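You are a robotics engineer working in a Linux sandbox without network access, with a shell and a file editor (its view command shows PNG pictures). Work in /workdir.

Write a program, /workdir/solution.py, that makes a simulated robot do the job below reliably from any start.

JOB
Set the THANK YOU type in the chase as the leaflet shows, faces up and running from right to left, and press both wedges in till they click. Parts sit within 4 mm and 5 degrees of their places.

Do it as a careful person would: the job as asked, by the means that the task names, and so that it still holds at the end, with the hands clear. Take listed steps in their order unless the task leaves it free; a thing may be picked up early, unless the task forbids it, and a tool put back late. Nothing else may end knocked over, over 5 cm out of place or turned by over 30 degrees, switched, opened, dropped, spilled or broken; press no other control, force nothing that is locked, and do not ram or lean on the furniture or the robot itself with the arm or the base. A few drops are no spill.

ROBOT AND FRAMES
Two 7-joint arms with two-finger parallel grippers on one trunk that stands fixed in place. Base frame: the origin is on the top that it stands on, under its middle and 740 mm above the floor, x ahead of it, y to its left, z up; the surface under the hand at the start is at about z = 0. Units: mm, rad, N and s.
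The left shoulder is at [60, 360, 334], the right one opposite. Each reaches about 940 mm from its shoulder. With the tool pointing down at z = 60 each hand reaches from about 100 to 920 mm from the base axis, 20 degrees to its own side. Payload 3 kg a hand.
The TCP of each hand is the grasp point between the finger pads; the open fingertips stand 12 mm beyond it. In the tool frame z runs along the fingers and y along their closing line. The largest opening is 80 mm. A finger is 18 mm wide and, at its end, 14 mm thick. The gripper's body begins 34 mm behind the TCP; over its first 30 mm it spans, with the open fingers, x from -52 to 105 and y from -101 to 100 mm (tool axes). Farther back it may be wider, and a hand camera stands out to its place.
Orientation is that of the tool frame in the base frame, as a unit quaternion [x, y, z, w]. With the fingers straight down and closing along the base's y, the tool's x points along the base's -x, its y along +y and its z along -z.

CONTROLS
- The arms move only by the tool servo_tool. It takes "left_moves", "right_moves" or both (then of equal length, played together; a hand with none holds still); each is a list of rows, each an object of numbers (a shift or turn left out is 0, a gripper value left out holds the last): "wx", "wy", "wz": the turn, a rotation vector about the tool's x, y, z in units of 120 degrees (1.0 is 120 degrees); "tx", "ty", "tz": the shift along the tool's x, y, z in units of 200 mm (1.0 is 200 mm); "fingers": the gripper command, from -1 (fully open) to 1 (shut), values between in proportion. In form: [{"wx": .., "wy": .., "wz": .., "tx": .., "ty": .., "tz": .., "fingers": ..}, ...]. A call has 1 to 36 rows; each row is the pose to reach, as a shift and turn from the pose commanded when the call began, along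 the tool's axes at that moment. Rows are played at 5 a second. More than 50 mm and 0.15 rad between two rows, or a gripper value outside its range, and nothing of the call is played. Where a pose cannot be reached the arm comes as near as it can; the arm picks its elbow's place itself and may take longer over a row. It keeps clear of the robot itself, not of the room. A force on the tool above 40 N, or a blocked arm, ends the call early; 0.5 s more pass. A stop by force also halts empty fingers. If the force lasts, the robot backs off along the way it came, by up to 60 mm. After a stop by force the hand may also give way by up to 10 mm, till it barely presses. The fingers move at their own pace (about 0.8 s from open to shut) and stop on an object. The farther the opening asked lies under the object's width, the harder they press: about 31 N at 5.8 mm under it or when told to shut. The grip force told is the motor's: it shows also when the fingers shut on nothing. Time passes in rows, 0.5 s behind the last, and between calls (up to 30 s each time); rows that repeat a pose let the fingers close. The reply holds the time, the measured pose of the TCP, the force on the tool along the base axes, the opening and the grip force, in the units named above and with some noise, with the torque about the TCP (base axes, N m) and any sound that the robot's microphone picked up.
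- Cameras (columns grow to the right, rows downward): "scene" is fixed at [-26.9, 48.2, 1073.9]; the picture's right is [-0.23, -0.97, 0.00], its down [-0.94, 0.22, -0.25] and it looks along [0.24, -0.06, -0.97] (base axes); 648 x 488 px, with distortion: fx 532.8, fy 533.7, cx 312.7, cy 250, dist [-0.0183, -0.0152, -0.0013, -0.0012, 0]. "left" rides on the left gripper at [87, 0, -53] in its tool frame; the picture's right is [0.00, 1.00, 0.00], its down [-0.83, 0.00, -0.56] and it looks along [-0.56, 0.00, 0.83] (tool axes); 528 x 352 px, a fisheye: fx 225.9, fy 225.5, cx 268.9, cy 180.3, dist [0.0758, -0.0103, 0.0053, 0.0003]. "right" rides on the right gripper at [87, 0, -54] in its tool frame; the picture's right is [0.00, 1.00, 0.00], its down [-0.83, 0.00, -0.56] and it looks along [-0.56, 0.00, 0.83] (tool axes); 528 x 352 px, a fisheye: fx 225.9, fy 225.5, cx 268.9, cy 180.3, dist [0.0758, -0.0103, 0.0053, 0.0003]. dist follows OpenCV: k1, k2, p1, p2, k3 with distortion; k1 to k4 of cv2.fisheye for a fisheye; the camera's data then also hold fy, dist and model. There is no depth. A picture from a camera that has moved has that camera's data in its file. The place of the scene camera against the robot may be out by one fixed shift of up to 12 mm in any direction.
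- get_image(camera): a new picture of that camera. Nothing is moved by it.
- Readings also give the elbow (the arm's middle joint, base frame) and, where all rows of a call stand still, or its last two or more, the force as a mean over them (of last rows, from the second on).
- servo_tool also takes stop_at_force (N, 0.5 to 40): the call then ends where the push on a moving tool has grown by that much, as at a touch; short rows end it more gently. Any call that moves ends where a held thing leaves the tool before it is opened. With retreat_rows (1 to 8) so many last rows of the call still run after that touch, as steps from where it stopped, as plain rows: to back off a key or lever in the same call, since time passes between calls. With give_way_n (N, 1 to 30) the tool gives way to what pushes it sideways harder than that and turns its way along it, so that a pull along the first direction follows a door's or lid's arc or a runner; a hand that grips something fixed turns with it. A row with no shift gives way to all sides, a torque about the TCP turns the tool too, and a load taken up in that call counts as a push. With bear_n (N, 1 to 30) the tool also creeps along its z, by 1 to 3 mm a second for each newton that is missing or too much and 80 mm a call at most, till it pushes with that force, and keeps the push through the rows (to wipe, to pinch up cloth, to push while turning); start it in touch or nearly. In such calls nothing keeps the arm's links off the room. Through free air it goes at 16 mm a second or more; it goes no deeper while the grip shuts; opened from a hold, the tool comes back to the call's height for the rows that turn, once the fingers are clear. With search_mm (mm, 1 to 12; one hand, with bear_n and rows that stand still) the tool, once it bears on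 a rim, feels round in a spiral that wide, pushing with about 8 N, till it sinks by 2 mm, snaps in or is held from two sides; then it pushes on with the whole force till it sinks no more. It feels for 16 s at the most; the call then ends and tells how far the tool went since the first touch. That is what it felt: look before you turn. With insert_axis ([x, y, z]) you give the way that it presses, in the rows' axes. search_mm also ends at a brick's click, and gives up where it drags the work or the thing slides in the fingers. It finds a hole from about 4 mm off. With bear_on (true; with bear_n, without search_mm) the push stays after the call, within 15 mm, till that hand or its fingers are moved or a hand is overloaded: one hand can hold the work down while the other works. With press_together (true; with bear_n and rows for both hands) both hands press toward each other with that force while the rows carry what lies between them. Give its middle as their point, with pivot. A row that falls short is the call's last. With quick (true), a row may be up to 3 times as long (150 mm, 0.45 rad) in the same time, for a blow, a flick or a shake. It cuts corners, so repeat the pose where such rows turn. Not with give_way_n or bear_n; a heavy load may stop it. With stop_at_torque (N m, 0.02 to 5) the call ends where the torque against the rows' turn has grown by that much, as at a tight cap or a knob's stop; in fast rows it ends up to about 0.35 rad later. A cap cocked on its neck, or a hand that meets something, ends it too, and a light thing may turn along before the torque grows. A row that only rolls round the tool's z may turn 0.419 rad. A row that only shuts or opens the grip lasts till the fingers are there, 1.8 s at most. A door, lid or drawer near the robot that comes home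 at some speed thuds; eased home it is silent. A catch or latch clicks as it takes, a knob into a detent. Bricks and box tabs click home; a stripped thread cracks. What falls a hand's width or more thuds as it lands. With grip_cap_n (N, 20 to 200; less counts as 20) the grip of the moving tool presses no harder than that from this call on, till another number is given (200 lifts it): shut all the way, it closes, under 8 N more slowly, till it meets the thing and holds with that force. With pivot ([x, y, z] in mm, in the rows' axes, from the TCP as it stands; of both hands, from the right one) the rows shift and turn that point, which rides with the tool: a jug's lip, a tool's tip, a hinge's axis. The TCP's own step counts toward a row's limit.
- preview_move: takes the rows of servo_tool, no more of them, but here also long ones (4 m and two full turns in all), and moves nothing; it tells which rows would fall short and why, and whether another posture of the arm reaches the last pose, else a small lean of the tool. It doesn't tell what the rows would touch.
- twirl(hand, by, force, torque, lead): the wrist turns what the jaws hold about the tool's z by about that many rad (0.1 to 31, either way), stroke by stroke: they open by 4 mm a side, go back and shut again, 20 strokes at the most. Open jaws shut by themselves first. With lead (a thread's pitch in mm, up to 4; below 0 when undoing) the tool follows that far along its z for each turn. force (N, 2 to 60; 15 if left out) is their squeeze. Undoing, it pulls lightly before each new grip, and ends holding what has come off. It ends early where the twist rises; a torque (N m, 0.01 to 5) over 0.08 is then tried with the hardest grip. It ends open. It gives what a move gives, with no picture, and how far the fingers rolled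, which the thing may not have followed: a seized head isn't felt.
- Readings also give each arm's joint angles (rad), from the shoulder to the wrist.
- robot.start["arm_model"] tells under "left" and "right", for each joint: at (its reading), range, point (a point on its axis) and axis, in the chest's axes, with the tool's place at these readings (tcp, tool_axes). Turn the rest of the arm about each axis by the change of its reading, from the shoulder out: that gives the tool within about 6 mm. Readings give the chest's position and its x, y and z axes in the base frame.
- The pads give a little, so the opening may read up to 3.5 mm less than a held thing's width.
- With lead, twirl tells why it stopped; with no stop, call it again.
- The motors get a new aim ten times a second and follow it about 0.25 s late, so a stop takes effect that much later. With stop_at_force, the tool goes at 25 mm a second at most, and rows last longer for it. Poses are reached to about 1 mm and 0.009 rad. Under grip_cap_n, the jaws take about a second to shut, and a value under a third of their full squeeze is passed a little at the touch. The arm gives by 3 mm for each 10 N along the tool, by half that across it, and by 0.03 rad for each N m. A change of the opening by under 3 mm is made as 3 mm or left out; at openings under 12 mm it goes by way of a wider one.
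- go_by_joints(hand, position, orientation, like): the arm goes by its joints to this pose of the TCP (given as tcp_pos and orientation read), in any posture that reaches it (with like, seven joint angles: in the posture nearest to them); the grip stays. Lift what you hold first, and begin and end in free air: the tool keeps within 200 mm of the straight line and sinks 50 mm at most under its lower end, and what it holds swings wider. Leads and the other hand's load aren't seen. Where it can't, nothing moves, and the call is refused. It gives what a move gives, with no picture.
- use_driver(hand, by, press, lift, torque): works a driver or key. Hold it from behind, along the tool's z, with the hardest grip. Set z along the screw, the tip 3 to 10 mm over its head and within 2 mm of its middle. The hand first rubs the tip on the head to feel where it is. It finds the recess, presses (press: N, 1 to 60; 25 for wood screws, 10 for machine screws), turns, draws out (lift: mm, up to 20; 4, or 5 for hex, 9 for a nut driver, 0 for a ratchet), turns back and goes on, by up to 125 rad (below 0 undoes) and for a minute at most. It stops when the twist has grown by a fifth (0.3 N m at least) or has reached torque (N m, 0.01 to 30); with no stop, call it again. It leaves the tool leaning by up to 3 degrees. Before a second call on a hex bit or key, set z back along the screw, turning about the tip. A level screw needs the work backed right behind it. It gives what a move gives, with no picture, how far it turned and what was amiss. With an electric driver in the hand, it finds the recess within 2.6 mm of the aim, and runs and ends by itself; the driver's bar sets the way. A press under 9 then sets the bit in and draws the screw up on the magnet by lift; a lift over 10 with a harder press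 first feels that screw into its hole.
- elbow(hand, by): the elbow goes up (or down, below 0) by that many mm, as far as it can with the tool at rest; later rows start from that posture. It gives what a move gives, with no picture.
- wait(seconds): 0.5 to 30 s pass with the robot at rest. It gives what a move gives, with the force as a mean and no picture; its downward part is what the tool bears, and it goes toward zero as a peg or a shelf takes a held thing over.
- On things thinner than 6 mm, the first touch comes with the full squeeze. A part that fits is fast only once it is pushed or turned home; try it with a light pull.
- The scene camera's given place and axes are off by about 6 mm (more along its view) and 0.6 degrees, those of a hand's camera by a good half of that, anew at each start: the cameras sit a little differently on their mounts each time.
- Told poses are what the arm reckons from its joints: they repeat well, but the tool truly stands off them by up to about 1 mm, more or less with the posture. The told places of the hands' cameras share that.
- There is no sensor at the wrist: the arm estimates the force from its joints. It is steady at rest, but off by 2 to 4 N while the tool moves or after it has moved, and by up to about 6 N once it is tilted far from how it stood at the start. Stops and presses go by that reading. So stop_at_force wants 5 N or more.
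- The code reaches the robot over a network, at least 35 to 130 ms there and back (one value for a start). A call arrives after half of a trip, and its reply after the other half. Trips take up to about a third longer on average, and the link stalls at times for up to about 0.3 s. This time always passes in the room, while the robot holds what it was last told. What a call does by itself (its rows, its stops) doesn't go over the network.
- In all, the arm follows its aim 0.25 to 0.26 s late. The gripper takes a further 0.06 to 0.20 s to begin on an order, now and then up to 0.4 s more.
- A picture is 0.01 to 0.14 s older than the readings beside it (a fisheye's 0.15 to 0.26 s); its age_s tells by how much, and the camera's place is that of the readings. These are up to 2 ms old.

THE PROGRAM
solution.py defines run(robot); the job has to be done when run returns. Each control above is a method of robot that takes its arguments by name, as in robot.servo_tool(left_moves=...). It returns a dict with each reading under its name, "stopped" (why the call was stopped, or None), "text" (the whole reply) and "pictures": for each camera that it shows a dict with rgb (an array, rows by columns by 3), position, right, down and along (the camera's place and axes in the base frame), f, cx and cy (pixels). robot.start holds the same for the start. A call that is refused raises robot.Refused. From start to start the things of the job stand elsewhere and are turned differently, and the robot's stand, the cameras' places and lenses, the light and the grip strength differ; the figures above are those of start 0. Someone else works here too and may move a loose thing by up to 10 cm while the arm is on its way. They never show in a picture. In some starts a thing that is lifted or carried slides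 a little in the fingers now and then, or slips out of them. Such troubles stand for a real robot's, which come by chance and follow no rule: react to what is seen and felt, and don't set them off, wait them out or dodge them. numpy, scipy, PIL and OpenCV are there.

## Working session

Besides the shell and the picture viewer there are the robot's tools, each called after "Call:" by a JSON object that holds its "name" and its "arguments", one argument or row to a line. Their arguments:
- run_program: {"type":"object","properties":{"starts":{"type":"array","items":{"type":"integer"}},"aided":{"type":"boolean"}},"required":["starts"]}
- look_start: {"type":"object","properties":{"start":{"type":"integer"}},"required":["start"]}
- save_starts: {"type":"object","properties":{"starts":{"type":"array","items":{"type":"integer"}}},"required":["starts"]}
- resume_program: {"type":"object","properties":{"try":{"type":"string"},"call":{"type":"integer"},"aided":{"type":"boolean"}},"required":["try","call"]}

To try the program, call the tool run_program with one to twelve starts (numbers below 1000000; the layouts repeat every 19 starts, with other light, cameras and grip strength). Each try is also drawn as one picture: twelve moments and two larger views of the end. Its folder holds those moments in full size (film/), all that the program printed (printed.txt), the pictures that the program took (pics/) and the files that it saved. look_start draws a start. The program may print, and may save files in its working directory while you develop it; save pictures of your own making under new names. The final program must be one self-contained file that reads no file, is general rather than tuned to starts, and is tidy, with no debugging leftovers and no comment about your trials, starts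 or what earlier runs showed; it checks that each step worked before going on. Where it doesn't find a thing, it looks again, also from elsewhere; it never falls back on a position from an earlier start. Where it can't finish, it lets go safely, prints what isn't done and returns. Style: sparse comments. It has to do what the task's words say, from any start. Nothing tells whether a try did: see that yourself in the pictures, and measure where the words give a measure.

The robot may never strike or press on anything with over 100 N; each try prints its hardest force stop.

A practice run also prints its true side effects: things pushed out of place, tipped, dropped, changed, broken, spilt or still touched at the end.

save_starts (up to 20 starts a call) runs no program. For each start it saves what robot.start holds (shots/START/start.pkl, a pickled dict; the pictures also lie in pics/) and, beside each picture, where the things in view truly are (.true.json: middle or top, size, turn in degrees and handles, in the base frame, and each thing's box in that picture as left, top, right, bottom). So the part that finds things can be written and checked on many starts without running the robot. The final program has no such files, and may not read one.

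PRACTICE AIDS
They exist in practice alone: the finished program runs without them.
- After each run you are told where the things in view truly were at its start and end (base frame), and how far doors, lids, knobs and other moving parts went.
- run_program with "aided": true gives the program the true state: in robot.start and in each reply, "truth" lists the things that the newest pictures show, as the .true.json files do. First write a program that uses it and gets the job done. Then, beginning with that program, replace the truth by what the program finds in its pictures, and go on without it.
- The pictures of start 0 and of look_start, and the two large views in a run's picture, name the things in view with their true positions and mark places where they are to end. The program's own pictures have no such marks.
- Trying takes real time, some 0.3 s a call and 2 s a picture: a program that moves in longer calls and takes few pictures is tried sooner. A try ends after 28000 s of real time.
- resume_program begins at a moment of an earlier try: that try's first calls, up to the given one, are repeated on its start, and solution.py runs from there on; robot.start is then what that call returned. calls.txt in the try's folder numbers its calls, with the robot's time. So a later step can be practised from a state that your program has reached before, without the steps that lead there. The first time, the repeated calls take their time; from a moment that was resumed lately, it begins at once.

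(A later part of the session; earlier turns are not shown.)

```bash
cd /workdir; sed -n 1,400p dev/p4_job.py
```

```text
# ---------------------------------------------------------------- holds

def places():
    """Each part's place in the chase, in the leaflet's order; the rows are packed to the right."""
    slots = []
    for row, x in ((FAR_ROW, INNER[0] - 20), (NEAR_ROW, INNER[0] - 78)):
        y = -INNER[1]
        for shape in row[::-1]:
            slots.append((shape, Pose((x, y + shape.size[1] / 2, FLOOR + 11.5))))
            y += shape.size[1]
        slots.append((BAR, Pose((x - 29, 0, FLOOR + 7.5))))
    return slots + [(WEDGE, Pose((9 - INNER[0], np.mean(pair), FLOOR + 17))) for pair in (GUIDES[:2], GUIDES[2:])]


SLOTS = places()
CARRY = 60.0


def cheapest(options, price, limit=12.0, slack=0.6):
    """The best of (prior, option) pairs; price gives an option's further cost and its result."""
    best = limit, None
    for prior, option in sorted(options, key=lambda pair: pair[0]):
        if prior > best[0] - slack:
            break
        cost, result = price(*option)
        if prior + cost < best[0]:
            best = prior + cost, result
    return best


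def misgiving(tool, tried, within):
    """A cost on tool poses near those that have not got the job on."""
    return 3 * sum(np.abs(tool.offset_from(pose)).max() < within for pose in tried)


def turns_needed(shape, down):
    return int(1 + min((down @ symmetry)[2] for symmetry in shape.symmetries).round())


def width_of(shape, hold):
    return np.abs(hold.R[:, 1]) @ shape.size


def make_hold(shape, closing, down, lean, depth, shift=0):
    """The tool's pose in the part's axes, with the fingers' lowest corner depth below the part's top."""
    z, across = turn(closing, lean) @ down, np.cross(closing, down)
    reach = TIP * (z @ down) + 9 * abs(z @ across)
    p = down * (depth - reach - np.abs(down) @ shape.size / 2) + across * (shift - 6 * (z @ across))
    return Pose(p, np.array([np.cross(closing, z), closing, z]).T)


def setting_holds(shape):
    """Holds in which an upright part can go into the chase, each with a cost."""
    if shape is BAR:
        ways = [(0.1 * (6.5 - depth) + abs(shift) / 25, 0, depth, shift)
                for depth in (6.5, 5) for shift in (0, -12, 12, -24, 24)]
    else:
        depths = (16, 11) if shape is WEDGE else (11.5, 9, 7)
        ways = [(abs(lean) / 15 + 0.25 * (depths[0] - depth) + abs(shift) / 6, lean, depth, shift)
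                for lean in (0, -12, 12) for depth in depths for shift in ((0,) if shape is WEDGE else (0, -5, 5))]
    closing = Y if shape is WEDGE else X
    return [(cost, make_hold(shape, sign * closing, -Z, *way)) for cost, *way in ways for sign in (1, -1)]


def floor_gap(shape, hold, down):
    """The gap between the hand and a floor on which the part lies with that side down."""
    hand = hold(np.vstack([HAND_HULL, finger_skin(width_of(shape, hold))]))
    return np.abs(down) @ shape.size / 2 - (hand @ down).max()


def moving_holds(shape, down):
    """Holds for putting a part elsewhere, each with a cost and the side that then lies down."""
    holds = []
    height = np.abs(down) @ shape.size
    for closing in (c for c in (X, -X, Y, -Y, Z, -Z) if c @ down == 0 and np.abs(c) @ shape.size < 60):
        across = np.cross(closing, down)
        length = np.abs(across) @ shape.size
        for depth in (min(height - 2.5, 16), min(height - 6, 12), 6):
            shallow = 0.2 * max(11 - depth, 0)
            for lean, shift in product((0, 20, -20, 35, -35, 50), (0, 0.2, -0.2) + (0.4, -0.4) * (shape is BAR)):
                cost = 2 * (turns_needed(shape, down) > 0) + shallow + abs(lean) / 40 + 20 * shift ** 2
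                holds.append((cost, make_hold(shape, closing, down, lean, depth, shift * length), down))
            for lean, margin in product((50, 55), (5, 2) if length < 60 else ()):
                cost = 2 * (turns_needed(shape, down) > 0) + shallow + 4 - margin / 3
                holds.append((cost, make_hold(shape, closing, down, lean, depth, margin - length / 2), down))
            for lean, back in product((45, 50, 55, 60, -30, -35, -40, -45), (0.1, 0.25)):
                below = np.sign(lean) * across
                if turns_needed(shape, below) < turns_needed(shape, down):
                    hold = make_hold(shape, closing, down, lean, depth, -np.sign(lean) * back * length)
                    holds.append((shallow + 2 * back, hold, below))
    return [(cost, hold, below) for cost, hold, below in holds if floor_gap(shape, hold, below) > 2]


def way_out(tool):
    """The direction in which the fingers leave a part: across the jaws, between the tool's axis and up."""
    up = unit(Z - (Z @ tool.R[:, 1]) * tool.R[:, 1])
    return unit(up - tool.R[:, 2])


def load_of(shape, hold):
    return hold.inv()(box_skin(shape.boxes[0], 40))


def standoff(tool, load):
    """The pose on the way out from which hand and load pass over everything that lies on the table."""
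    way = way_out(tool)
    low = tool(np.vstack([HAND_HULL, load]))[:, 2].min()
    return tool + way * max((CARRY - low) / way[2], 40)


def seating(index, hold):
    """The part's way into its place, in the chase's axes, as strokes that may each end in a touch."""
    shape, slot = SLOTS[index]
    if shape is BAR:
        slot = Pose(slot.p, turn(X, 6))
    barrier = FLOOR + 23 if shape is BAR else RIM if shape in FAR_ROW else FLOOR + 15
    rise = max(1.2, barrier + 1.3 - (slot @ hold)(finger_skin(width_of(shape, hold)))[:, 2].min())
    if shape is WEDGE:
        strokes = [(-6, 0, 24), (-6, 0, 13.3), (2, 0, 13.3)], [(-0.3, 0, 13.3), (0, 0, 5)]
    elif shape is BAR:
        strokes = [(-3, 2.5, rise + 10), (-3, 2.5, rise)], [(-0.5, 0, rise), (0, -2.8, rise)]
    elif SLOTS[index + 1][0] is BAR:
        strokes = [(-6, 5, 25), (-6, 5, 16.5), (-6, -1.6, 16.5)], [(-6, -0.7, 16.5), (-6, -0.7, rise)], [(0.2, -0.7, rise)]
    else:
        strokes = [(-7, 5, 25), (-7, 5, rise)], [(-1, -0.3, rise), (0.2, -0.3, rise)]
    return [[slot + shift for shift in stroke] for stroke in strokes]


# ---------------------------------------------------------------- the job

class Job:
    def __init__(self, robot):
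        self.robot = robot
        self.arms = left, right = Arm(robot, 'left'), Arm(robot, 'right')
        left.other, right.other = right, left
        left.obstacles = right.obstacles = lambda: POST + self.tall
        self.arm = right
        self.tall, self.loose, self.failed, self.rests, self.on_boards = [], [], [], [], []
        self.seated, self.clicked, self.dropped, self.vetoes = set(), set(), set(), set()
        self.chase = self.mat = self.carried = self.origin = self.grip_width = None
        self.audited = True

    # what stands where

    def in_chase(self):
        return [Part(SLOTS[i][0], self.chase @ SLOTS[i][1]) for i in self.seated]

    def boxes(self, but=None):
        return placed(CHASE, self.chase) + [b for part in self.loose + self.in_chase() if part is not but for b in part.boxes()]

    def is_over_chase(self, part):
        return (np.abs(self.chase.inv()(part.pose.p)[:2]) < OUTER).all()

    def resting_spots(self):
        """Places known to be flat: on the mat, and midway between those where parts lay on one board."""
        between = [np.r_[(a + b) / 2, BOARD] for a, b in combinations(self.on_boards, 2) if 40 < np.linalg.norm(a - b) < 160]
        between = list({tuple(spot // 45): spot for spot in between}.values())
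        return np.vstack([self.mat[0][::8, ::8][self.mat[1][::8, ::8]], *between])

    def fixed_cover(self):
        guides = [(pose, half + 2.5) for pose, half in placed(CHASE, self.chase)[-len(GUIDES):]]
        return self.tall + placed(CHASE, self.chase) + guides + [b for part in self.in_chase() for b in part.boxes(3)]

    def on_mat(self, points):
        grid, green = self.mat
        cells = np.clip(np.round((points[..., :2] - grid[0, 0, :2]) / CELL).astype(int), 0, len(grid) - 1)
        return green[cells[..., 0], cells[..., 1]]

    def clearance(self, tool, opening, boxes):
        """The least gap of hand and fingers to the table and the things on it, on the way in to a pose."""
        points = tool(np.vstack([HAND_SKIN, finger_skin(opening)]))
        points = points[points[:, 2] < CARRY]
        if not len(points):
            return CARRY
        floor = (points[:, 2] - BOARD * ~self.on_mat(points)).min()
        points = np.vstack([points + rise * way_out(tool) for rise in (0, 8, 20)])
        near = [(pose, half) for pose, half in boxes if np.linalg.norm(pose.p - tool.p) < 190 + half.max()]
        return min(floor + 2, box_gap(points, near).min())

    # looking

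    def look(self):
        arm = self.arm
        time.sleep(0.4)
        reply = self.robot.get_image(camera=arm.side)
        view = View(reply['pictures'][arm.side], arm.pose, arm.opening, arm.mount)
        record(self, view, reply)  # DEBUG
        return view

    def veto(self, reason):
        """Stops on one picture's word. Glare can mislead it, so when closer looks have led back here, touch decides."""
        self.vetoes ^= {reason}
        if reason in self.vetoes:
            raise Setback(reason)
        print('   waived:', reason)  # DEBUG

    def go(self, arm, pose, then=()):
        self.arm = arm
        arm.go(pose, then)

    def look_from(self, stations):
        views = []
        for arm, pose in stations:
            try:
                self.go(arm, pose)
                views.append(self.look())
            except Setback as setback:
                print('no look from there:', setback)  # DEBUG
        return views

    def nearer_arm(self, y):
        return self.arms[int(y < 0)]

    def find_fixtures(self):
        self.tall = [box((490, -700, 0), (900, 700, 200))]
        for x, ys, z in ((380, (60, -200), 290), (360, (-320, -80, 160), 330), (330, (220, 0, -250), 260)):
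            views = self.look_from([(self.arms[1], pointing_down((x, y, z), 0, 10)) for y in ys])
            chase, leaflet = (find_chase(views), find_leaflet(views)) if views else (None, None)
            if chase and leaflet:
                self.chase, self.tall = chase, [leaflet]
                return
        raise Setback('the chase or the leaflet was not found')

    def calibrate(self, arm):
        stations = [(arm, pointing_down(self.chase.p + height * Z, -arm.outward * yaw, lean))
                    for yaw, height, lean in ((0, 90, 10), (80, 130, 20), (160, 90, 10), (80, 60, 5))]
        views = self.look_from(stations)
        mount, chase = calibrate(views, self.chase) if len(views) > 2 else (None, None)
        if not mount or judge(CHASE, chase, views, placed(CHASE, chase))[2] < 0.4:
            raise Setback('the %s camera could not be calibrated on the chase' % arm.side)
        arm.mount, self.chase = mount, chase

    def update(self, views, centre, radius, doubted=()):
        """Refits the known parts round the centre, forgets those that are gone and adds those that are new."""
        fixed, doubted, unseen = self.fixed_cover(), list(doubted), []
        self.loose = [part for part in self.loose if part not in doubted]
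        for old in [part for part in self.loose if np.linalg.norm((part.pose.p - centre)[:2]) < radius + 30]:
            cover = fixed + [b for part in self.loose + doubted if not part.overlaps(old) for b in part.boxes()]
            near = nearest_views(views, old.pose.p, cover)
            if len(near) > 1:
                new = Part(old.shape, fit(old.shape, old.pose, near, cover, doubt=(5, 5, 3, 4, 4, 5)), near, cover)
                if new.sure and new.sharp > 0.5 and not any(part.overlaps(new) for part in doubted):
                    old.pose = new.pose
                else:
                    self.loose.remove(old)
                    doubted.append(old)
                    unseen += [old] * bool(new.share > 0.2)
        known = fixed + [b for part in self.loose for b in part.boxes(3)]
        found = find_parts(views, centre, radius, self.chase, known, doubted, self.dropped, self.is_credible)
        self.loose += found + [old for old in unseen if not any(part.overlaps(old) for part in found)]

    def is_credible(self, part, views, found):
        """False for a find that would cut into a known part or hover, or that only repeats what lies behind it."""
        known = found + self.loose + self.in_chase()
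        boxes = [b for other in known for b in other.boxes()]
        if box_gap(part.pose.p, boxes) < 5:
            return False
        fallen = any(shape is part.shape or shape in BLOCKS and part.shape in BLOCKS for shape in self.dropped)
        if fallen and self.is_over_chase(part) and sum(other.shape is part.shape for other in known) < 2:
            return True
        skin = box_skin(part.boxes()[0], 10)
        height = skin[:, 2].min()
        if box_gap(skin, boxes + placed(CHASE, self.chase)).min() < 6:
            borne = fallen or height < BOARD + 5
        else:
            borne = part.is_level() and height < 3 if self.on_mat(skin).all() else height < BOARD + 5
        return borne and part.echo(views, boxes) < 0.5

    def look_round(self, point):
        x, y = np.clip(point[0], 300, self.chase.p[0] + 100), point[1]
        views = self.look_from([(self.nearer_arm(y), pointing_down((x + dx, y + dy, 170), 0, 24))
                                for dx, dy in ((-30, -70), (30, 0), (-30, 70))])
        if views:
            self.update(views, point * [1, 1, 0], 150)

    def survey(self, shift=0):
        ys = self.chase.p[1] + shift + np.arange(-480, 481, 160)
        rows = ((300 + shift / 2, 26), (self.chase.p[0] + 100 - shift / 2, 18))
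        stations = [(self.nearer_arm(y), pointing_down((x, y, 190), 0, lean))
                    for i, y in enumerate(ys if self.arm.outward < 0 else ys[::-1]) for x, lean in rows[::(-1) ** i]]
        views = self.look_from(stations)
        if not views:
            raise Setback('the table could not be looked over')
        grid, green = plan_view(views, self.chase.p, 320, 0, slice(MAT, None), self.tall)
        self.mat = grid, ndimage.minimum_filter(ndimage.gaussian_filter(green, 1.5), 3) > 0.5
        self.loose = []
        self.update(views, self.chase.p, 650)
        report(self, 'survey')  # DEBUG

    def vantage(self, part, views, tried):
        """Moves to a new place for a close look: a block is seen by its face, a bar side-on, a wedge in profile."""
        centre, R = part.pose.p, part.pose.R
        axis = R[:, 0 if abs(R[2, 1]) > 0.7 else 1]
        heading = np.degrees(np.arctan2(axis[1], axis[0])) + 90 * (part.shape is BAR)
        face = R[:, 2] if part.shape in BLOCKS and R[2, 2] > -0.5 else Z
        urge = 0 if part.shape is WEDGE else 3 if any(unit(v.eye.p - centre) @ face > 0.7 for v in views) else 10
        options = []
        for key in set(product(range(2), (-15, 0, 20, 40), range(0, 360, 45), (0, -70, 70))) - tried:
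            side, lean, yaw, shift = key
            arm = self.arms[side]
            pose = pointing_down(centre, heading + yaw, lean) @ Pose((0, shift, -72))
            eye = pose((87, 0, -53))
            askew = (abs(np.sin(np.radians(yaw + 45 * (len(views) == 1 and part.shape is WEDGE)))) * (1.5 if part.shape.plain else 0.1)
                     + urge * max(0, 0.78 - unit(eye - centre) @ face) + abs(lean + 15 * (part.shape is WEDGE)) / 40)
            known = sum(max(0, 90 - np.linalg.norm(eye - view.eye.p)) / 25 for view in views)
            options.append((abs(shift) / 70 + askew + known + 0.6 * (arm is not self.arm)
                            + 0.002 * angle_between(pose.R[:, 0], arm.pose.R[:, 0]), (arm, pose, key)))
        _, choice = cheapest(options, lambda arm, pose, key: (arm.effort(pose), (arm, pose, key)), 16)
        if not choice:
            raise Setback('no place from which to see the %s' % part.shape.name)
        tried.add(choice[2])
        return self.look_from([choice[:2]])

    def inspect(self, part):
        """Looks closely till it is plain what lies at the part's place and how; returns that, if anything."""
        views, tried, found = [], set(), None
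        for _ in range(6):
            views += self.vantage(found or part, views, tried)
            if len(views) < 2:
                continue
            self.update(views, part.pose.p, 65, [found or part])
            found = min(self.loose, key=lambda p: box_gap(part.pose.p, p.boxes()), default=None)
            if not found or box_gap(part.pose.p, found.boxes()) > 5:
                return self.look_round(part.pose.p)
            found.checked = True
            report(self, 'inspect', found, len(views))  # DEBUG
            if len(views) >= 4 or found.is_plain_to_see():
                break
        return found

    def fetch(self, shape):
        """A closely seen part of that shape."""
        def promise(part):
            if part.shape is shape:
                return 3 + part.checked - np.linalg.norm(part.pose.p - self.chase.p) / 1000
            if part.checked and part.pose.R[2, 2] > 0.7 or part.shape.plain or shape.plain:
                return 0
            twins = sum(p.shape is part.shape for p in self.loose) + any(SLOTS[i][0] is part.shape for i in self.seated)
            return (twins > 1) + (part.pose.R[2, 2] < 0.7) + max(
                [r.merit / part.merit for r in part.rivals if r.shape is shape], default=0)

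        for attempt in range(8):
            part = max(self.loose, key=promise, default=None)
            if not part or promise(part) < 0.5:
                self.survey(np.random.default_rng(len(self.failed) + attempt).uniform(-60, 60))
                continue
            part = self.inspect(part)
            if part and (part.shape is shape or shape in BLOCKS and part.shape in BLOCKS and part.pose.R[2, 2] < 0.7):
                return part
        raise Setback('the %s was not found' % shape.name)

    def refit_chase(self, views, cover=()):
        """The chase's pose as these views show it, if they do."""
        cover = self.boxes() + list(cover)
        chase = fit(CHASE, self.chase, views, cover, doubt=(30, 30, 0.5, 0.1, 0.1, 30))
        if judge(CHASE, chase, views, cover)[2] < (0.18 if np.abs(chase.offset_from(self.chase)).max() < 2.5 else 0.3):
            return None
        print('      chase', chase.offset_from(self.chase)[[0, 1, 2, 5]], '%.2f' % judge(CHASE, chase, views, cover)[2])  # DEBUG
        self.chase = Pose(chase.p * [1, 1, 0], turn(Z, chase.offset_from(Pose())[5]))
        return chase

    def check_chase(self, view, cover=()):
        chase = self.refit_chase([view], cover)
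        if not chase:
            self.veto('the chase is not where it was')
        return chase or self.chase

    # planning

    def pick_cost(self, arm, part, hold, boxes):
        """The cost of taking the part in this hold, and the opening to come in with."""
        tool, width = part.pose @ hold, width_of(part.shape, hold)
        options = []
        for gap, extra in ((7, 0), (3.5, 0.6)):
            room = self.clearance(tool, width + 2 * gap, boxes)
            options.append((extra + 0.5 * max(0, 4 - room) if room > 1 else np.inf, width + 2 * gap))
        cost, opening = min(options)
        cost += misgiving(tool, self.failed, 8)
        if cost < np.inf:
            cost += arm.effort(standoff(tool, load_of(part.shape, hold)), tool) + 0.6 * (arm is not self.arm)
        return cost, opening

    def plan_setting(self, part, boxes, holds):
        shape = part.shape
        slot = next((pose for i, (other, pose) in enumerate(SLOTS) if other is shape and i not in self.seated), Pose(20 * Z))

        def price(arm, pose, hold):
            cost, opening = self.pick_cost(arm, Part(shape, pose), hold, boxes)
            tool = self.chase @ slot @ hold
            if cost < np.inf:
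                cost += arm.effort(standoff(tool, load_of(shape, hold)), tool)
            return cost, (arm, hold, opening, pose)

        poses = [part.pose @ Pose(R=R) for R in shape.symmetries if (part.pose.R @ R)[2, 2] > 0.7]
        return cheapest([(cost, (arm, pose, hold)) for cost, hold in holds for arm in self.arms for pose in poses],
                        price, 9, 1.2)

    def plan_rolling(self, bar, boxes):
```

```bash
cd /workdir; sed -n 401,815p dev/p4_job.py; cat dev/p8_state.py dev/p9_debug.py
```

```text
        """The fingertips bear on the bar's top close to its edge, and follow it round as it tips."""
        if not self.on_mat(bar.pose.p + [[20, 0, 0], [-20, 0, 0]]).any():
            return 12, None
        along = unit(bar.pose.R[:, 1] * [1, 1, 0])
        arc = [turn(Z, -angle)[:2, :2] @ (-4.5, 15) for angle in range(0, 61, 10)]
        options = []
        for way, flip in product((np.cross(along, Z), np.cross(Z, along)), (1, -1)):
            R = np.array([flip * way, np.cross(-Z, flip * way), -Z]).T
            edge = bar.pose.p * [1, 1, 0] + 7.5 * way
            tools = [Pose(edge + (x + 9) * way + (z + TIP) * Z, R) for x, z in arc]
            if min(self.clearance(tool, 40, boxes) for tool in (tools[0], tools[-1])) > 3:
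                options += [(0.6 * (arm is not self.arm), (arm, tools)) for arm in self.arms]
        return cheapest(options, lambda arm, tools: (arm.effort(tools[0] + 50 * Z, tools[0], tools[-1]), (arm, tools)))

    def plan_resting(self, arm, shape, hold, down, but):
        """A free place for a part in this hold, from which its next step can be taken."""
        boxes = self.boxes(but)
        lean = np.degrees(np.arctan2(hold.R[:, 2] @ np.cross(hold.R[:, 1], down), hold.R[:, 2] @ down))
        skin = box_skin(shape.boxes[0], 14)
        spots = self.resting_spots()
        turning = sorted(((cost, h) for cost, h, below in moving_holds(shape, down)
                          if below @ down == 0 and floor_gap(shape, h, down) > 0), key=lambda pair: pair[0])
        options = []
        for yaw in range(0, 360, 45):
            R = pointing_down(0 * Z, yaw, lean).R @ hold.R.T
            points = spots[:, None] + skin @ R.T + rest_height(shape, R) * Z
            room = box_gap(points, boxes).min(1) * (self.on_mat(points).all(1) | (spots[:, 2] > 0))
            for spot, gap, post in zip(spots, room, box_gap(points, POST).min(1)):
                if gap > 20 and post > 50:
                    pose = Pose(spot + rest_height(shape, R) * Z, R)
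                    inward = -unit(spot - arm.shoulder * [1, 1, 0]) @ (R @ hold.R)[:, 2]
                    cramped = max(0, 330 - np.linalg.norm((spot - arm.shoulder)[:2])) / 100
                    options.append((max(0, 45 - gap) / 12 + max(0, 125 - post) / 30 + cramped + inward + 1 + spot[2] / BOARD, (pose,)))

        def onward(part):
            if not turns_needed(shape, down):
                return self.plan_setting(part, boxes, setting_holds(shape)[:2])[0]
            if shape is BAR:
                return self.plan_rolling(part, boxes)[0]
            return cheapest([(cost, (a, part, h, boxes)) for cost, h in turning[:8] for a in self.arms], self.pick_cost, 9, 2)[0]

        def price(pose):
            tool = pose @ hold
            if self.clearance(tool, width_of(shape, hold) + 14, boxes) < 4:
                return np.inf, None
            cost = arm.effort(standoff(tool, load_of(shape, hold)), tool) + misgiving(tool, self.rests, 35)
            if cost < 8:
                cost += max(0, onward(Part(shape, pose)) - 2.5)
            return cost, pose

        return cheapest(sorted(options, key=lambda o: o[0])[:200], price, 12, 1.2)

    def plan_moving(self, part, limit=16):
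        boxes, known = self.boxes(part), {}

        def price(arm, hold, down):
            cost, opening = self.pick_cost(arm, part, hold, boxes)
            if cost > 12:
                return np.inf, None
            key = arm, tuple(down), round(hold.R[:, 0] @ down, 2), round(hold.p @ down / 2)
            if key not in known:
                known[key] = self.plan_resting(arm, part.shape, hold, down, part) + (hold,)
            rest_cost, rest, other = known[key]
            if not rest:
                return np.inf, None
            return cost + rest_cost, (arm, hold, opening, Pose(rest.p, rest.R @ other.R @ hold.R.T))

        return cheapest([(cost, (arm, hold, down)) for cost, hold, down in moving_holds(part.shape, underside(part.pose.R))
                         for arm in self.arms], price, limit, 4)

    # handling

    def pick(self, part, arm, hold, opening):
        shape, load = part.shape, load_of(part.shape, hold)
        tool = part.pose @ hold
        self.go(arm, standoff(tool, load), [tool])
        views, cover = [self.look()], self.tall + self.boxes(part)
        seen = best_fit(shape, slid(shape, part.pose), views, cover, FLAT)
        print('      pre-grasp', seen.pose.offset_from(part.pose)[[0, 1, 5]], '%.2f %.2f' % (seen.share, seen.sharp))  # DEBUG
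        if not seen.sure:
            seen = Part(shape, part.pose, views, cover)
        if not seen.sure and seen.share < 0.5:
            self.veto('the %s is not where it was' % shape.name)
        self.failed.append(tool)
        tool = seen.pose @ hold
        above = standoff(tool, load)
        arm.move(above, hold=2, opening=opening)
        arm.move(tool + 20 * way_out(tool), tool, step=(5, 2.2), stop_at_force=8)
        if np.linalg.norm(arm.pose.p - tool.p) > 2.5:
            raise Setback('the fingers met something on the way to the %s' % shape.name)
        hold = seen.pose.inv() @ arm.pose
        arm.grip(0)
        if abs(arm.opening + 1.2 - width_of(shape, hold)) > (1.7 if shape is BAR else 5):
            arm.grip(opening)
            raise Setback('the grip on the %s is %.1f mm wide' % (shape.name, arm.opening))
        self.loose.remove(part)
        self.dropped.discard(shape)
        if seen.is_level() and abs(seen.pose.p[2] - rest_height(shape, seen.pose.R) - BOARD) < 2 and not self.is_over_chase(seen):
            self.on_boards.append(seen.pose.p[:2])
        self.carried, self.origin = Part(shape, hold.inv()), seen.pose
        self.grip_width, arm.hull = arm.opening, np.vstack([HAND_HULL, load])
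        arm.move(tool + 12 * way_out(tool), above, step=(5, 16))
        self.check_grip()

    def check_grip(self):
        if self.arm.opening < self.grip_width - 4:
            raise Setback('the %s slipped out' % self.carried.shape.name)

    def measure_hold(self, view):
        """Refits the carried part; returns whether the view shows it squarely in the fingers."""
        self.check_grip()
        shape, tool = self.carried.shape, view.tool
        first = tool @ self.carried.pose
        doubt = (1.5 if shape is BAR else 0.5, 0.3, 3, 0.3, 2, 0.3)
        tries = [Part(shape, fit(shape, first + drop * tool.R[:, 2], [view], (), (9, 6, 4, 3, 2, 1.5), doubt, tool.R),
                      [view]) for drop in (0, 5)]
        seen = Part(shape.body, tries[int(tries[1].merit > 1.3 * abs(tries[0].merit))].pose, [view])
        print('      in hand', (tool.inv() @ seen.pose).offset_from(self.carried.pose), '%.2f %.2f' % (seen.share, seen.sharp))  # DEBUG
        if seen.share < (0.45 if shape.plain else 0.75):
            return False
        self.carried.pose = tool.inv() @ seen.pose
        return True

    def release(self, gap):
        """Lets go and backs out; returns the part as it should now lie."""
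        arm, part = self.arm, Part(self.carried.shape, self.arm.pose @ self.carried.pose)
        self.check_grip()
        arm.grip(self.grip_width + 1.2 + 2 * gap)
        self.carried, arm.hull = None, HAND_HULL
        self.back_out()
        return part

    def back_out(self):
        arm = self.arm
        tool = arm.aim
        if tool(arm.hull)[:, 2].min() < CARRY - 5:
            arm.move(tool + 20 * way_out(tool), standoff(tool, arm.hull) + 8 * way_out(tool), step=(6, 16))
        if not self.carried and arm.opening < 75:
            arm.grip(80)

    def put_down(self, rest):
        arm, shape, hold = self.arm, self.carried.shape, self.carried.pose.inv()
        tool = rest @ hold
        self.rests.append(tool)
        self.go(arm, standoff(tool, load_of(shape, hold)), [tool])
        self.measure_hold(self.look())
        tool = rest @ self.carried.pose.inv()
        arm.move(tool + 14 * way_out(tool), tool + -0.7 * Z, step=(5, 2), stop_at_force=7)
        print('      put down', arm.pose.p - tool.p, arm.reply['stopped'])  # DEBUG
        self.loose.append(self.release(6))

    def seat(self, index):
        arm, shape, hold = self.arm, self.carried.shape, self.carried.pose.inv()
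        tool = self.chase @ SLOTS[index][1] @ hold
        first = self.chase @ seating(index, hold)[0][0] @ hold
        self.go(arm, standoff(tool, load_of(shape, hold)), [first, tool])
        self.check_grip()
        arm.move(first + 8 * Z, step=10)
        view = self.look()
        if not self.measure_hold(view):
            self.veto('the %s lies askew in the fingers' % shape.name)
        hold = self.carried.pose.inv()
        chase = self.check_chase(view, placed(shape, view.tool @ self.carried.pose))
        strokes, felt, clicks = seating(index, hold), np.zeros(3), arm.clicks
        for stroke in strokes:
            tools = [chase @ (pose + felt) @ hold for pose in stroke]
            if not arm.move(*tools, step=2.2, stop_at_force=8):
                short = (arm.pose.p - tools[-1].p) @ chase.R
                print('      touch', strokes.index(stroke), short)  # DEBUG
                if np.linalg.norm(short) > 5:
                    break
                felt += 0, short[1], short[2] + 0.5 * (short[2] > 0.5)
        self.check_grip()
        end = chase @ strokes[-1][-1] @ hold
        short = (arm.pose.p - end.p) @ chase.R
        print('      seat', short, arm.reply['stopped'], arm.force)  # DEBUG
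        if shape is WEDGE and short[2] < 12:
            search = {'search_mm': 4} if short[2] > 5 else {}
            arm.move(arm.aim, hold=14, bear_n=28, insert_axis=(-Z @ arm.aim.R).tolist(), **search)
            short = (arm.pose.p - end.p) @ chase.R
            print('      pressed', short, arm.reply['stopped'], arm.force)  # DEBUG
            if arm.clicks > clicks:
                self.clicked.add(index)
        if short[2] > 3.5:
            raise Setback('the %s did not go down into its place' % shape.name)
        self.release(3)
        view = self.look()
        chase = self.refit_chase([view], placed(shape, self.chase @ SLOTS[index][1]))
        if not chase or not self.sits(index, [view], chase):
            self.dropped.add(shape)
            raise Setback('the %s is not seen to sit in its place' % shape.name)
        self.seated.add(index)
        self.failed, self.rests, self.vetoes = [], [], set()

    def point_at(self, tip):
        """Brings the shut fingers over a point of the chase; returns the pose in which their tips are at it."""
        tools = [self.chase @ pointing_down(tip + TIP * Z, yaw) for yaw in (0, 180)]
        _, choice = cheapest([(0, pair) for pair in product(self.arms, tools)],
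                             lambda arm, tool: (arm.effort(tool + 45 * Z, tool), (arm, tool)))
        if not choice:
            raise Setback('the fingers do not reach that place in the chase')
        arm, tool = choice
        self.go(arm, tool + 45 * Z, [tool])
        before = self.chase
        self.check_chase(self.look())
        arm.grip(0)
        return self.chase @ before.inv() @ tool

    def press(self, index):
        """Presses a wedge that stands in its place home."""
        tool = self.point_at(SLOTS[index][1](17 * Z))
        arm, clicks = self.arm, self.arm.clicks
        arm.move(tool + 18 * Z, tool, step=(5, 1.5), stop_at_force=6)
        arm.move(arm.aim, hold=14, bear_n=30)
        if arm.clicks == clicks and not arm.reply['stopped']:
            arm.move(arm.aim + -10 * Z, step=1, hold=3)
        if arm.clicks == clicks:
            raise Setback('the wedge did not click')
        self.clicked.add(index)
        self.back_out()

    def hanging_end(self, bar, index):
        """The side (1 or -1) at which a bar lies in its place with its end on the rim, or 0."""
        pose = self.chase.inv() @ bar.pose
        axis, (x, y, z) = pose.R[:, 1] * np.sign(pose.R[1, 1]), pose.p - SLOTS[index][1].p
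        hangs = abs(x) < 8 and abs(y) < 16 and z < 9 and abs(axis[0]) < 0.09 and 0.03 < abs(axis[2]) < 0.12
        return np.sign(axis[2]) if hangs and SLOTS[index][0] is BAR and abs(pose.R[2, 2]) > 0.9 else 0

    def nudge(self, bar, index):
        """Pushes a bar by its hanging end till that drops off the rim."""
        end = self.hanging_end(bar, index)
        x, y, _ = self.chase.inv()(bar.pose.p)
        tool = self.point_at(np.array([x - 2, y + end * 99, RIM + 5]))
        pushed = tool + self.chase.R[:, 1] * (end * 90.5 - y - end * 99)
        self.arm.move(tool + 14 * Z, tool, pushed, step=(5, 2.2, 1.6), stop_at_force=9)
        self.back_out()
        self.loose.remove(bar)
        self.audited = False

    def sits(self, index, views, chase, strict=False):
        """Whether the views show a place's part in it; before the wedges are in, it may still lie a little loose."""
        shape, slot = SLOTS[index]
        cover = placed(CHASE, chase) + [b for i in self.seated - {index} for b in placed(SLOTS[i][0], chase @ SLOTS[i][1])]
        proud = 6 if shape is WEDGE and not strict else 0
        starts = [slot] + [slot + proud * Z] * bool(proud)
        if shape is BAR:
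            starts += [slot + -4 * X] + [Pose(slot.p + (-1, 3 * end, 6), turn(X, 4.4 * end)) for end in (-1, 1)]
        seen = best_fit(shape, [chase @ pose for pose in starts], views, cover, (5, 5, 1 + proud, 1.5, 1.5, 5))
        error = (chase.inv() @ seen.pose).offset_from(slot)
        print('      sits', shape.name, error, '%.2f %.2f %.2f' % (seen.share, seen.sharp, seen.like))  # DEBUG
        limits = (3.5, 3.5, 3, 4.5, 4.5, 4.5) if strict else (6.5, 4, 3 + 2 * proud, 6, 6, 6)
        return seen.share > 0.3 and seen.sharp > 0.25 and (np.abs(error) < limits).all()

    def audit(self):
        """Looks the chase over: what has fallen into it, and whether all that was set still sits in its place."""
        arm = self.arms[1]
        stations = [(arm, pointing_down(self.chase((x, y, 105)), yaw, lean))
                    for x, y, yaw, lean in ((20, -45, 0, 20), (20, 45, 0, 20), (0, 20, 90, 15), (-40, 0, 170, 10))]
        views = self.look_from(stations)
        if len(views) < 2:
            raise Setback('the chase could not be looked over')
        chase = self.refit_chase(views)
        if not chase:
            self.find_fixtures()
            chase = self.refit_chase(views) or self.chase
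        complete = len(self.clicked) == 2
        for index in range(min(max(self.seated, default=-1) + 2, len(SLOTS))):
            if self.sits(index, views, chase, complete):
                self.seated.add(index)
            elif index in self.seated:
                self.seated.remove(index)
                self.clicked.discard(index)
                self.dropped.add(SLOTS[index][0])
        self.loose = [part for part in self.loose if not any(part.overlaps(other) for other in self.in_chase())]
        self.update(views, self.chase.p, 150)
        self.audited = True
        report(self, 'audit')  # DEBUG

    def roll_over(self, bar, arm, tools):
        """Tips a bar from its narrow side onto its wide one."""
        boxes = self.boxes(bar)
        self.go(arm, tools[0] + 50 * Z, tools[:1])
        views = [self.look()]
        seen = best_fit(BAR, [bar.pose], views, self.tall + boxes, FLAT)
        if seen.share < 0.5:
            self.veto('the bar is not where it was')
        shift = (seen.pose.p - bar.pose.p) * [1, 1, 0] * (seen.share >= 0.5)
        print('      roll', shift)  # DEBUG
        arm.grip(40)
        arm.move(tools[0] + shift + 8 * Z, *[tool + shift for tool in tools], step=[5] + [1.6] * len(tools), stop_at_force=22)
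        self.back_out()
        bar.pose = bar.pose + 4 * unit(tools[-1].p - tools[0].p) * [1, 1, 0]

    def advance(self, index):
        """Brings the part for a place one step nearer to it."""
        strays = [part for part in self.loose if self.is_over_chase(part)]
        part = self.inspect(min(strays, key=lambda p: p.pose.p @ (1, -0.2, -3))) if strays else self.fetch(SLOTS[index][0])
        if not part:
            return
        shape, boxes = part.shape, self.boxes(part)
        upright = not turns_needed(shape, underside(part.pose.R))
        if shape is BAR and self.hanging_end(part, index):
            return self.nudge(part, index)
        if shape is BAR and not upright:
            rolling = self.plan_rolling(part, boxes)[1]
            if rolling:
                return self.roll_over(part, *rolling)
        due = upright and shape is SLOTS[index][0] and len(strays) < 2
        cost, setting = self.plan_setting(part, boxes, setting_holds(shape)) if due else (14, None)
        awkward = not setting or cost > 4 and not self.rests
        moving = self.plan_moving(part, cost + 2.5 if setting else 22)[1] if awkward else None
        print('   ', shape.name, 'set %.1f' % cost, 'move' if moving else '')  # DEBUG
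        if moving:
            self.pick(part, *moving[:3])
            self.put_down(moving[3])
        elif setting:
            part.pose = setting[3]
            self.pick(part, *setting[:3])
            self.seat(index)
        else:
            self.make_room(part)

    def make_room(self, part):
        others = sorted((p for p in self.loose if p is not part), key=lambda p: box_gap(part.pose.p, p.boxes()))
        for other in others[:3]:
            other = self.inspect(other) if box_gap(part.pose.p, other.boxes()) < 70 else None
            moving = other and self.plan_moving(other)[1]
            if moving:
                self.pick(other, *moving[:3])
                return self.put_down(moving[3])
        self.failed, self.rests = [], []
        raise Setback('there is no way to take the %s' % part.shape.name)

    def recover(self):
        """Gets the hand clear and empty after a setback, and looks for what it has lost."""
        arm, place = self.arm, self.arm.pose.p
        lost = self.carried and arm.opening < self.grip_width - 4
        if lost:
            self.dropped.add(self.carried.shape)
            self.carried, arm.hull = None, HAND_HULL
        if np.linalg.norm((place - self.chase.p)[:2]) < 170:
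            self.audited = False
        self.back_out()
        if lost:
            self.look_round(place)
        elif self.carried:
            shape, hold = self.carried.shape, self.carried.pose.inv()
            rest = self.plan_resting(arm, shape, hold, underside((arm.pose @ self.carried.pose).R), None)[1]
            self.put_down(rest or self.origin)

    def prepare(self):
        if RESUME: return resume(self)  # DEBUG
        for arm in self.arms:
            arm.move(Pose((400, arm.pose.p[1], 330), arm.pose.R))
        self.find_fixtures()
        for arm in self.arms[::-1]:
            self.calibrate(arm)
        self.survey()

    def step(self):
        """Does the next thing that is due; returns False when there is none."""
        if self.chase is None or self.mat is None:
            self.prepare()
        unpressed = [i for i in self.seated - self.clicked if SLOTS[i][0] is WEDGE]
        if not self.audited:
            self.audit()
        elif unpressed:
            self.press(unpressed[0])
        elif len(self.seated) < len(SLOTS):
            self.advance(min(set(range(len(SLOTS))) - self.seated))
        else:
            self.audit()
            return len(self.seated) < len(SLOTS)
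        return True

    def run(self):
        setbacks, troubled = 0, False
        for _ in range(120):
            try:
                if troubled and self.mat:
                    self.recover()
                troubled = False
                if setbacks > 12 or not self.step():
                    break
            except (Setback, self.robot.Refused) as setback:
                print('Setback:', setback)
                setbacks, troubled = setbacks + 1, True
                if setbacks > 16:
                    break
        self.withdraw()
        for index, (shape, _) in enumerate(SLOTS):
            if index not in self.seated:
                print('Not done: the %s is not set.' % shape.name)
            elif shape is WEDGE and index not in self.clicked:
                print('Not done: a wedge has not clicked.')

    def withdraw(self):
        """Sets down whatever is still in the hand and takes both arms clear."""
        try:
            if self.carried:
                self.arm.move(self.arm.aim + -self.arm.aim.p[2] * Z, step=10, stop_at_force=7)
                self.grip_width = self.arm.opening
                self.release(6)
            for arm in self.arms:
                arm.park()
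        except (Setback, self.robot.Refused) as setback:
            print('The arms are not parked:', setback)


def run(robot):
    job = Job(robot)
    try:
        job.run()
    finally:
        finish(job)  # DEBUG

RESUME = None


import pickle
np.set_printoptions(precision=1, suppress=True, linewidth=200)
LOG, TRUTH, T0 = [], {}, time.process_time()
_print = print
def print(*a):
    line = ' '.join(map(str, a))
    with open('trace.txt', 'a') as f: f.write('[%d] %s\n' % (len(LOG), line))
    if not line.startswith(('  ', 'Not done', 'other p', 'refused')): _print('[%d]' % len(LOG), line[:160])
def record(job, view, reply):
    if len(LOG) > 330: raise SystemError('too long')
    pic = dict(view.picture); pic['rgb'] = cv2.imencode('.jpg', pic['rgb'], [cv2.IMWRITE_JPEG_QUALITY, 97, cv2.IMWRITE_JPEG_SAMPLING_FACTOR, 0x111111])[1]
    a = job.arm; t = lambda P: P and (P.p, P.R)
    LOG.append(dict(side=a.side, pic=pic, truth=reply.get('truth') or [], tool=t(a.pose), q=a.q, opening=a.opening, mount=t(a.mount), chase=t(job.chase),
        tall=[(t(p), h) for p, h in job.tall], loose=[(p.shape.name, t(p.pose)) for p in job.loose], seated={i: t(SLOTS[i][1]) for i in job.seated},
        carried=job.carried and (job.carried.shape.name, t(job.carried.pose))))
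def report(job, what, part=None, n=0):
    if part:
        T = [t for l in LOG[-n:] for t in l['truth']]; text = ''
        if T:
            t = min(T, key=lambda t: np.linalg.norm(part.pose.p - t['centre']))
            text = '| true %s %s yaw %d tilt %d' % (t['name'], part.pose.p - t['centre'], t['yaw'], t['tilt'])
        R = part.pose.R
        print('    seen', part.shape.name, part.pose.p, 'yaw %d tilt %d' % (np.degrees(np.arctan2(-R[1, 1], -R[0, 1])), angle_between(R[:, 2], Z)), '%.2f %.2f' % (part.share, part.sharp),
              'rival %.2f' % (part.rivals[0].merit / part.merit) if part.rivals else '', n, text)
    else:
        print('  ' + what, sorted(job.seated), ' '.join('%s(%d,%d)' % (p.shape.name, *p.pose.p[:2]) for p in job.loose))
def finish(job):
    pickle.dump(LOG, open('log.pkl', 'wb'))
    print('end: seated %d clicked %d time %d cpu %d' % (len(job.seated), len(job.clicked), job.arm.reply['time'], time.process_time() - T0))
def resume(job):
    P = lambda t: Pose(*t)
    job.chase, job.tall = P(RESUME['chase']), [(P(p), np.array(h)) for p, h in RESUME['tall']]
    job.seated = set(RESUME['seated'])
    for a in job.arms: a.mount = P(RESUME[a.side])
    job.arm = job.arms[RESUME['side'] == 'right']
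    job.back_out()
    job.survey()
```

```bash
cd /workdir; grep -v "chase \[" runs/028_start36/trace.txt | awk -F'[][]' '$2>=95 && $2<=150' | cut -c1-260; ls runs/028_start36 runs/028_start36/film; grep -n -i "force\|stopp" runs/028_start36/calls.txt | grep -v stop_at_force | head
```

```text
[96]     seen bar [ 354.8 -320.6   15.4] yaw -90 tilt 0 0.94 0.85 rival 0.70 2 | true spacer bar [-0.2 -0.6 -0.6] yaw -90 tilt 0
[96]     bar set 0.1 
[97]       pre-grasp [-0.3  0.4 -0. ] 0.61 0.65
[98]       in hand [ 0.1 -0.1 -1.2 -0.   0.  -0. ] 0.65 0.35
[98]       seat [-0.2  1.4 -0.2] None [-2.3  6.4  1.3]
[99]       sits bar [-3.6  1.9  0.5 -0.7  0.  -1. ] 0.80 0.61 0.70
[101]     seen wedge [ 279.3 -227.6   16.1] yaw -111 tilt 89 0.71 0.74 rival 0.95 2 | true locking wedge [-0.7 -0.6  0.1] yaw 68 tilt 90
[102]     seen wedge [ 279.2 -227.5   16. ] yaw -111 tilt 90 0.82 0.76 rival 0.89 3 | true locking wedge [-0.8 -0.5  0. ] yaw 68 tilt 90
[102]     wedge set 14.0 move
[103]       pre-grasp [-0.5  0.1  0.2] 0.95 0.85
[104]       in hand [ 0.1  0.2  0.1  0.1 -0.4  0. ] 1.00 0.97
[104]       put down [ 0.5 -0.2 -0.7] None
[136] other posture [ 0.6  0.4 -0.   1.8  0.1  1.3 -1.3] [ 0.  -0.5 -0.6  2.4 -0.3  1.3 -0.4]
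[136] no look from there: stopped (left hand): the force on the tool passed its limit at 51 N (the readings are from after the stop); the commanded pose is now the measured one
[143] Setback: the wedge was not found
[147]       sits T [-0.2 -0.4  0.6 -2.2  0.5 -0.4] 0.79 0.50 0.84
[147]       sits H [-0.1  0.   1.  -1.   0.4 -0.8] 0.76 0.49 0.80
[147]       sits A [ 0.2  0.   0.9 -0.5 -0.3 -0.2] 0.79 0.52 0.85
[147]       sits N [ 0.2 -0.3  0.9 -3.1 -0.1 -0.7] 0.69 0.51 0.80
[147]       sits K [ 0.2  0.3  0.5 -1.2 -0.1 -0.3] 0.71 0.54 0.78
[147]       sits bar [-0.1 -0.8 -0.1 -0.4  1.2 -0.1] 0.99 0.75 0.70
[147]       sits heart [-0.1  0.1  1.2  0.1 -0.4  0.5] 0.80 0.59 0.70
[147]       sits Y [-0.2  0.1  0.6 -1.2  0.9 -0.5] 0.84 0.47 0.88
[147]       sits O [-0.3  0.2  1.  -0.6  0.9 -0.7] 0.80 0.59 0.87
[147]       sits U [-0.2  0.1  0.9 -1.7  0.9 -0. ] 0.74 0.53 0.85
[147]       sits flower [-0.2  0.5  0.5  0.1  0.6 -0.2] 0.81 0.57 0.70
[147]       sits bar [-3.2 -0.1  0.5 -0.  -1.3 -0.9] 0.94 0.71 0.70
[147]       sits wedge [ 1.   1.2 -2.  -0.   0.   0.1] -1.00 0.00 0.70
[147]   audit [0, 1, 2, 3, 4, 5, 6, 7, 8, 9, 10, 11] wedge(148,-166) wedge(297,-279) wedge(283,-287)
[149]     seen wedge [ 296.8 -279.    15.8] yaw 28 tilt 89 0.97 0.80 rival 0.87 2 | true locking wedge [-0.2 -1.  -0.2] yaw -152 tilt 90
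[149]     wedge set 14.0 move
[150]       pre-grasp [ 0.2  0.2 -0.1] 0.99 0.83
runs/028_start36:
calls.txt
film
film.png
log.pkl
pics
printed.txt
solution.py
trace.txt

runs/028_start36/film:
00_0s.png
01_35s.png
02_103s.png
03_134s.png
04_190s.png
05_268s.png
06_389s.png
07_544s.png
08_758s.png
09_892s.png
10_1045s.png
11_1182s.png
```

```bash
cd /workdir; cat dev/rl.py dev/sim.py dev/t28.py dev/resume.py dev/build.sh dev/ed.py
```

```text
import sys,os,pickle,glob; sys.path.insert(0,'dev')
exec(''.join(open(f'dev/{f}.py').read() for f in ('p0_head','p1_arm','p2_shapes','p3_vision','p4_job')))
from mont import mont
np.set_printoptions(precision=2,suppress=True,linewidth=200)
src=open('dev/lib.py').read(); exec(src[src.index('def draw'):])
SH={s.name:s for s in BLOCKS+[BAR,WEDGE]}
def rlog(run):
    return pickle.load(open(sorted(glob.glob(f'runs/*{run}/log.pkl'))[-1],'rb'))
def V(l):
    pic=dict(l['pic']); pic['rgb']=cv2.imdecode(pic['rgb'],cv2.IMREAD_COLOR)
    return View(pic,Pose(*l['tool']),l['opening'],Pose(*l['mount']))
def items(l):
    ch=Pose(*l['chase']); out=[]
    if l['carried']: out.append((SH[l['carried'][0]],Pose(*l['tool'])@Pose(*l['carried'][1])))
    return out+[(CHASE,ch)]+[(SH[n],Pose(*p)) for n,p in l['loose']]+[(SLOTS[i][0],ch@Pose(*p)) for i,p in l['seated'].items()]
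if __name__=='__main__' and sys.argv[0].endswith('rl.py'):
    log=rlog(sys.argv[1]); scale=float(sys.argv[2]); ims=[]
    for a in sys.argv[3:]:
        l=log[int(a.strip('p'))-1]; v=V(l); ims.append(draw(v,[] if 'p' in a else items(l),scale))
    mont(ims,'pics/b.png',max(1,int(1600/528/scale)) if len(ims)>1 else 1,1)
exec(open('dev/rl.py').read())
class Rb: pass
def mkjob(run,n):
    """job state as at picture n"""
    log=rlog(run); l=log[n-1]
    rb=Rb(); rb.start=pickle.load(open('shots/2/start.pkl','rb')); job=Job(rb)
    job.chase=Pose(*l['chase']); job.tall=[(Pose(*p),h) for p,h in l['tall']]; job.seated=set(l['seated'])
    job.loose=[Part(SH[nm],Pose(*p)) for nm,p in l['loose']]
    first=next(i for i,x in enumerate(log) if x['loose'])
    views=[V(x) for x in log[max(0,first-14):first]]
    grid, green = plan_view(views, job.chase.p, 320, 0, slice(MAT, None), job.tall)
    job.mat = grid, ndimage.minimum_filter(ndimage.gaussian_filter(green, 1.5), 3) > 0.5
    job.on_boards=[np.array(p[0][:2]) for nm,p in log[first]['loose'] if abs(p[0][2]-19.5)<2 and nm in [SLOTS[i][0].name for i in job.seated]]
    for a in job.arms:
        a.q=PARKED.copy()
        if a.side==l['side']: job.arm=a; a.q=l['q']
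        a.pose=a.aim=a.tool(a.q)
    return job,log
exec(open('dev/sim.py').read())
job,log=mkjob('027_start34',51)
for n in (51,52,53,54,57,61): print(n,[(nm,np.round(p[0]).tolist()) for nm,p in log[n-1]['loose'] if nm=='bar'])
for a,l in zip(job.arms,log): pass
VERBOSE=1
views=[V(l) for l in log[49:51]]
part=[p for p in job.loose if p.shape is BAR and p.pose.p[1]>-300][0]
job.update(views,part.pose.p,65,[part])
for p in job.loose:
    if p.shape is BAR: print(p.pose.p,p.pose.R[:,1],p.pose.R[:,2],getattr(p,'share',0),getattr(p,'sharp',0),getattr(p,'gain',0))
ph=job.loose[-1]
mont([draw(v,[(BAR,ph.pose)],1.5) for v in views],'pics/b.png',2,1)
# usage: resume.py RUN PIC  -> state after picture PIC (seated taken from the next picture)
import sys,pickle,glob,numpy as np
d=sorted(glob.glob(f'runs/*{sys.argv[1]}'))[-1]; log=pickle.load(open(d+'/log.pkl','rb')); n=int(sys.argv[2]); l=log[min(n,len(log)-1)]
L=lambda x:[L(y) for y in x] if isinstance(x,(list,tuple)) else {k:L(v) for k,v in x.items()} if isinstance(x,dict) else np.asarray(x).tolist()
S=dict(chase=L(l['chase']),tall=L(l['tall']),seated=L(l['seated']),side=log[n-1]['side'])
for x in log: S[x['side']]=L(x['mount'])
open('dev/p8_state.py','w').write('\nRESUME = %r\n'%S)
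calls=[x.split() for x in open(d+'/calls.txt')]; g=[c for c in calls if 'get_image' in c]
print(d,g[n-1+len(g)-len(log)],sorted(S['seated']))
cd /workdir; [ "$1" = r ] || printf '\nRESUME = None\n' > dev/p8_state.py
cat dev/p0_head.py dev/p1_arm.py dev/p2_shapes.py dev/p3_vision.py dev/p4_job.py dev/p8_state.py dev/p9_debug.py > solution.py; python3 -c "import solution" && wc -l solution.py
def sub(path, old, new, n=1):
    s=open(path).read(); assert s.count(old)>=1, old; assert n!=1 or s.count(old)==1, ('multi',old); open(path,'w').write(s.replace(old,new))
H,A,S,V,J='dev/p0_head.py','dev/p1_arm.py','dev/p2_shapes.py','dev/p3_vision.py','dev/p4_job.py'
```

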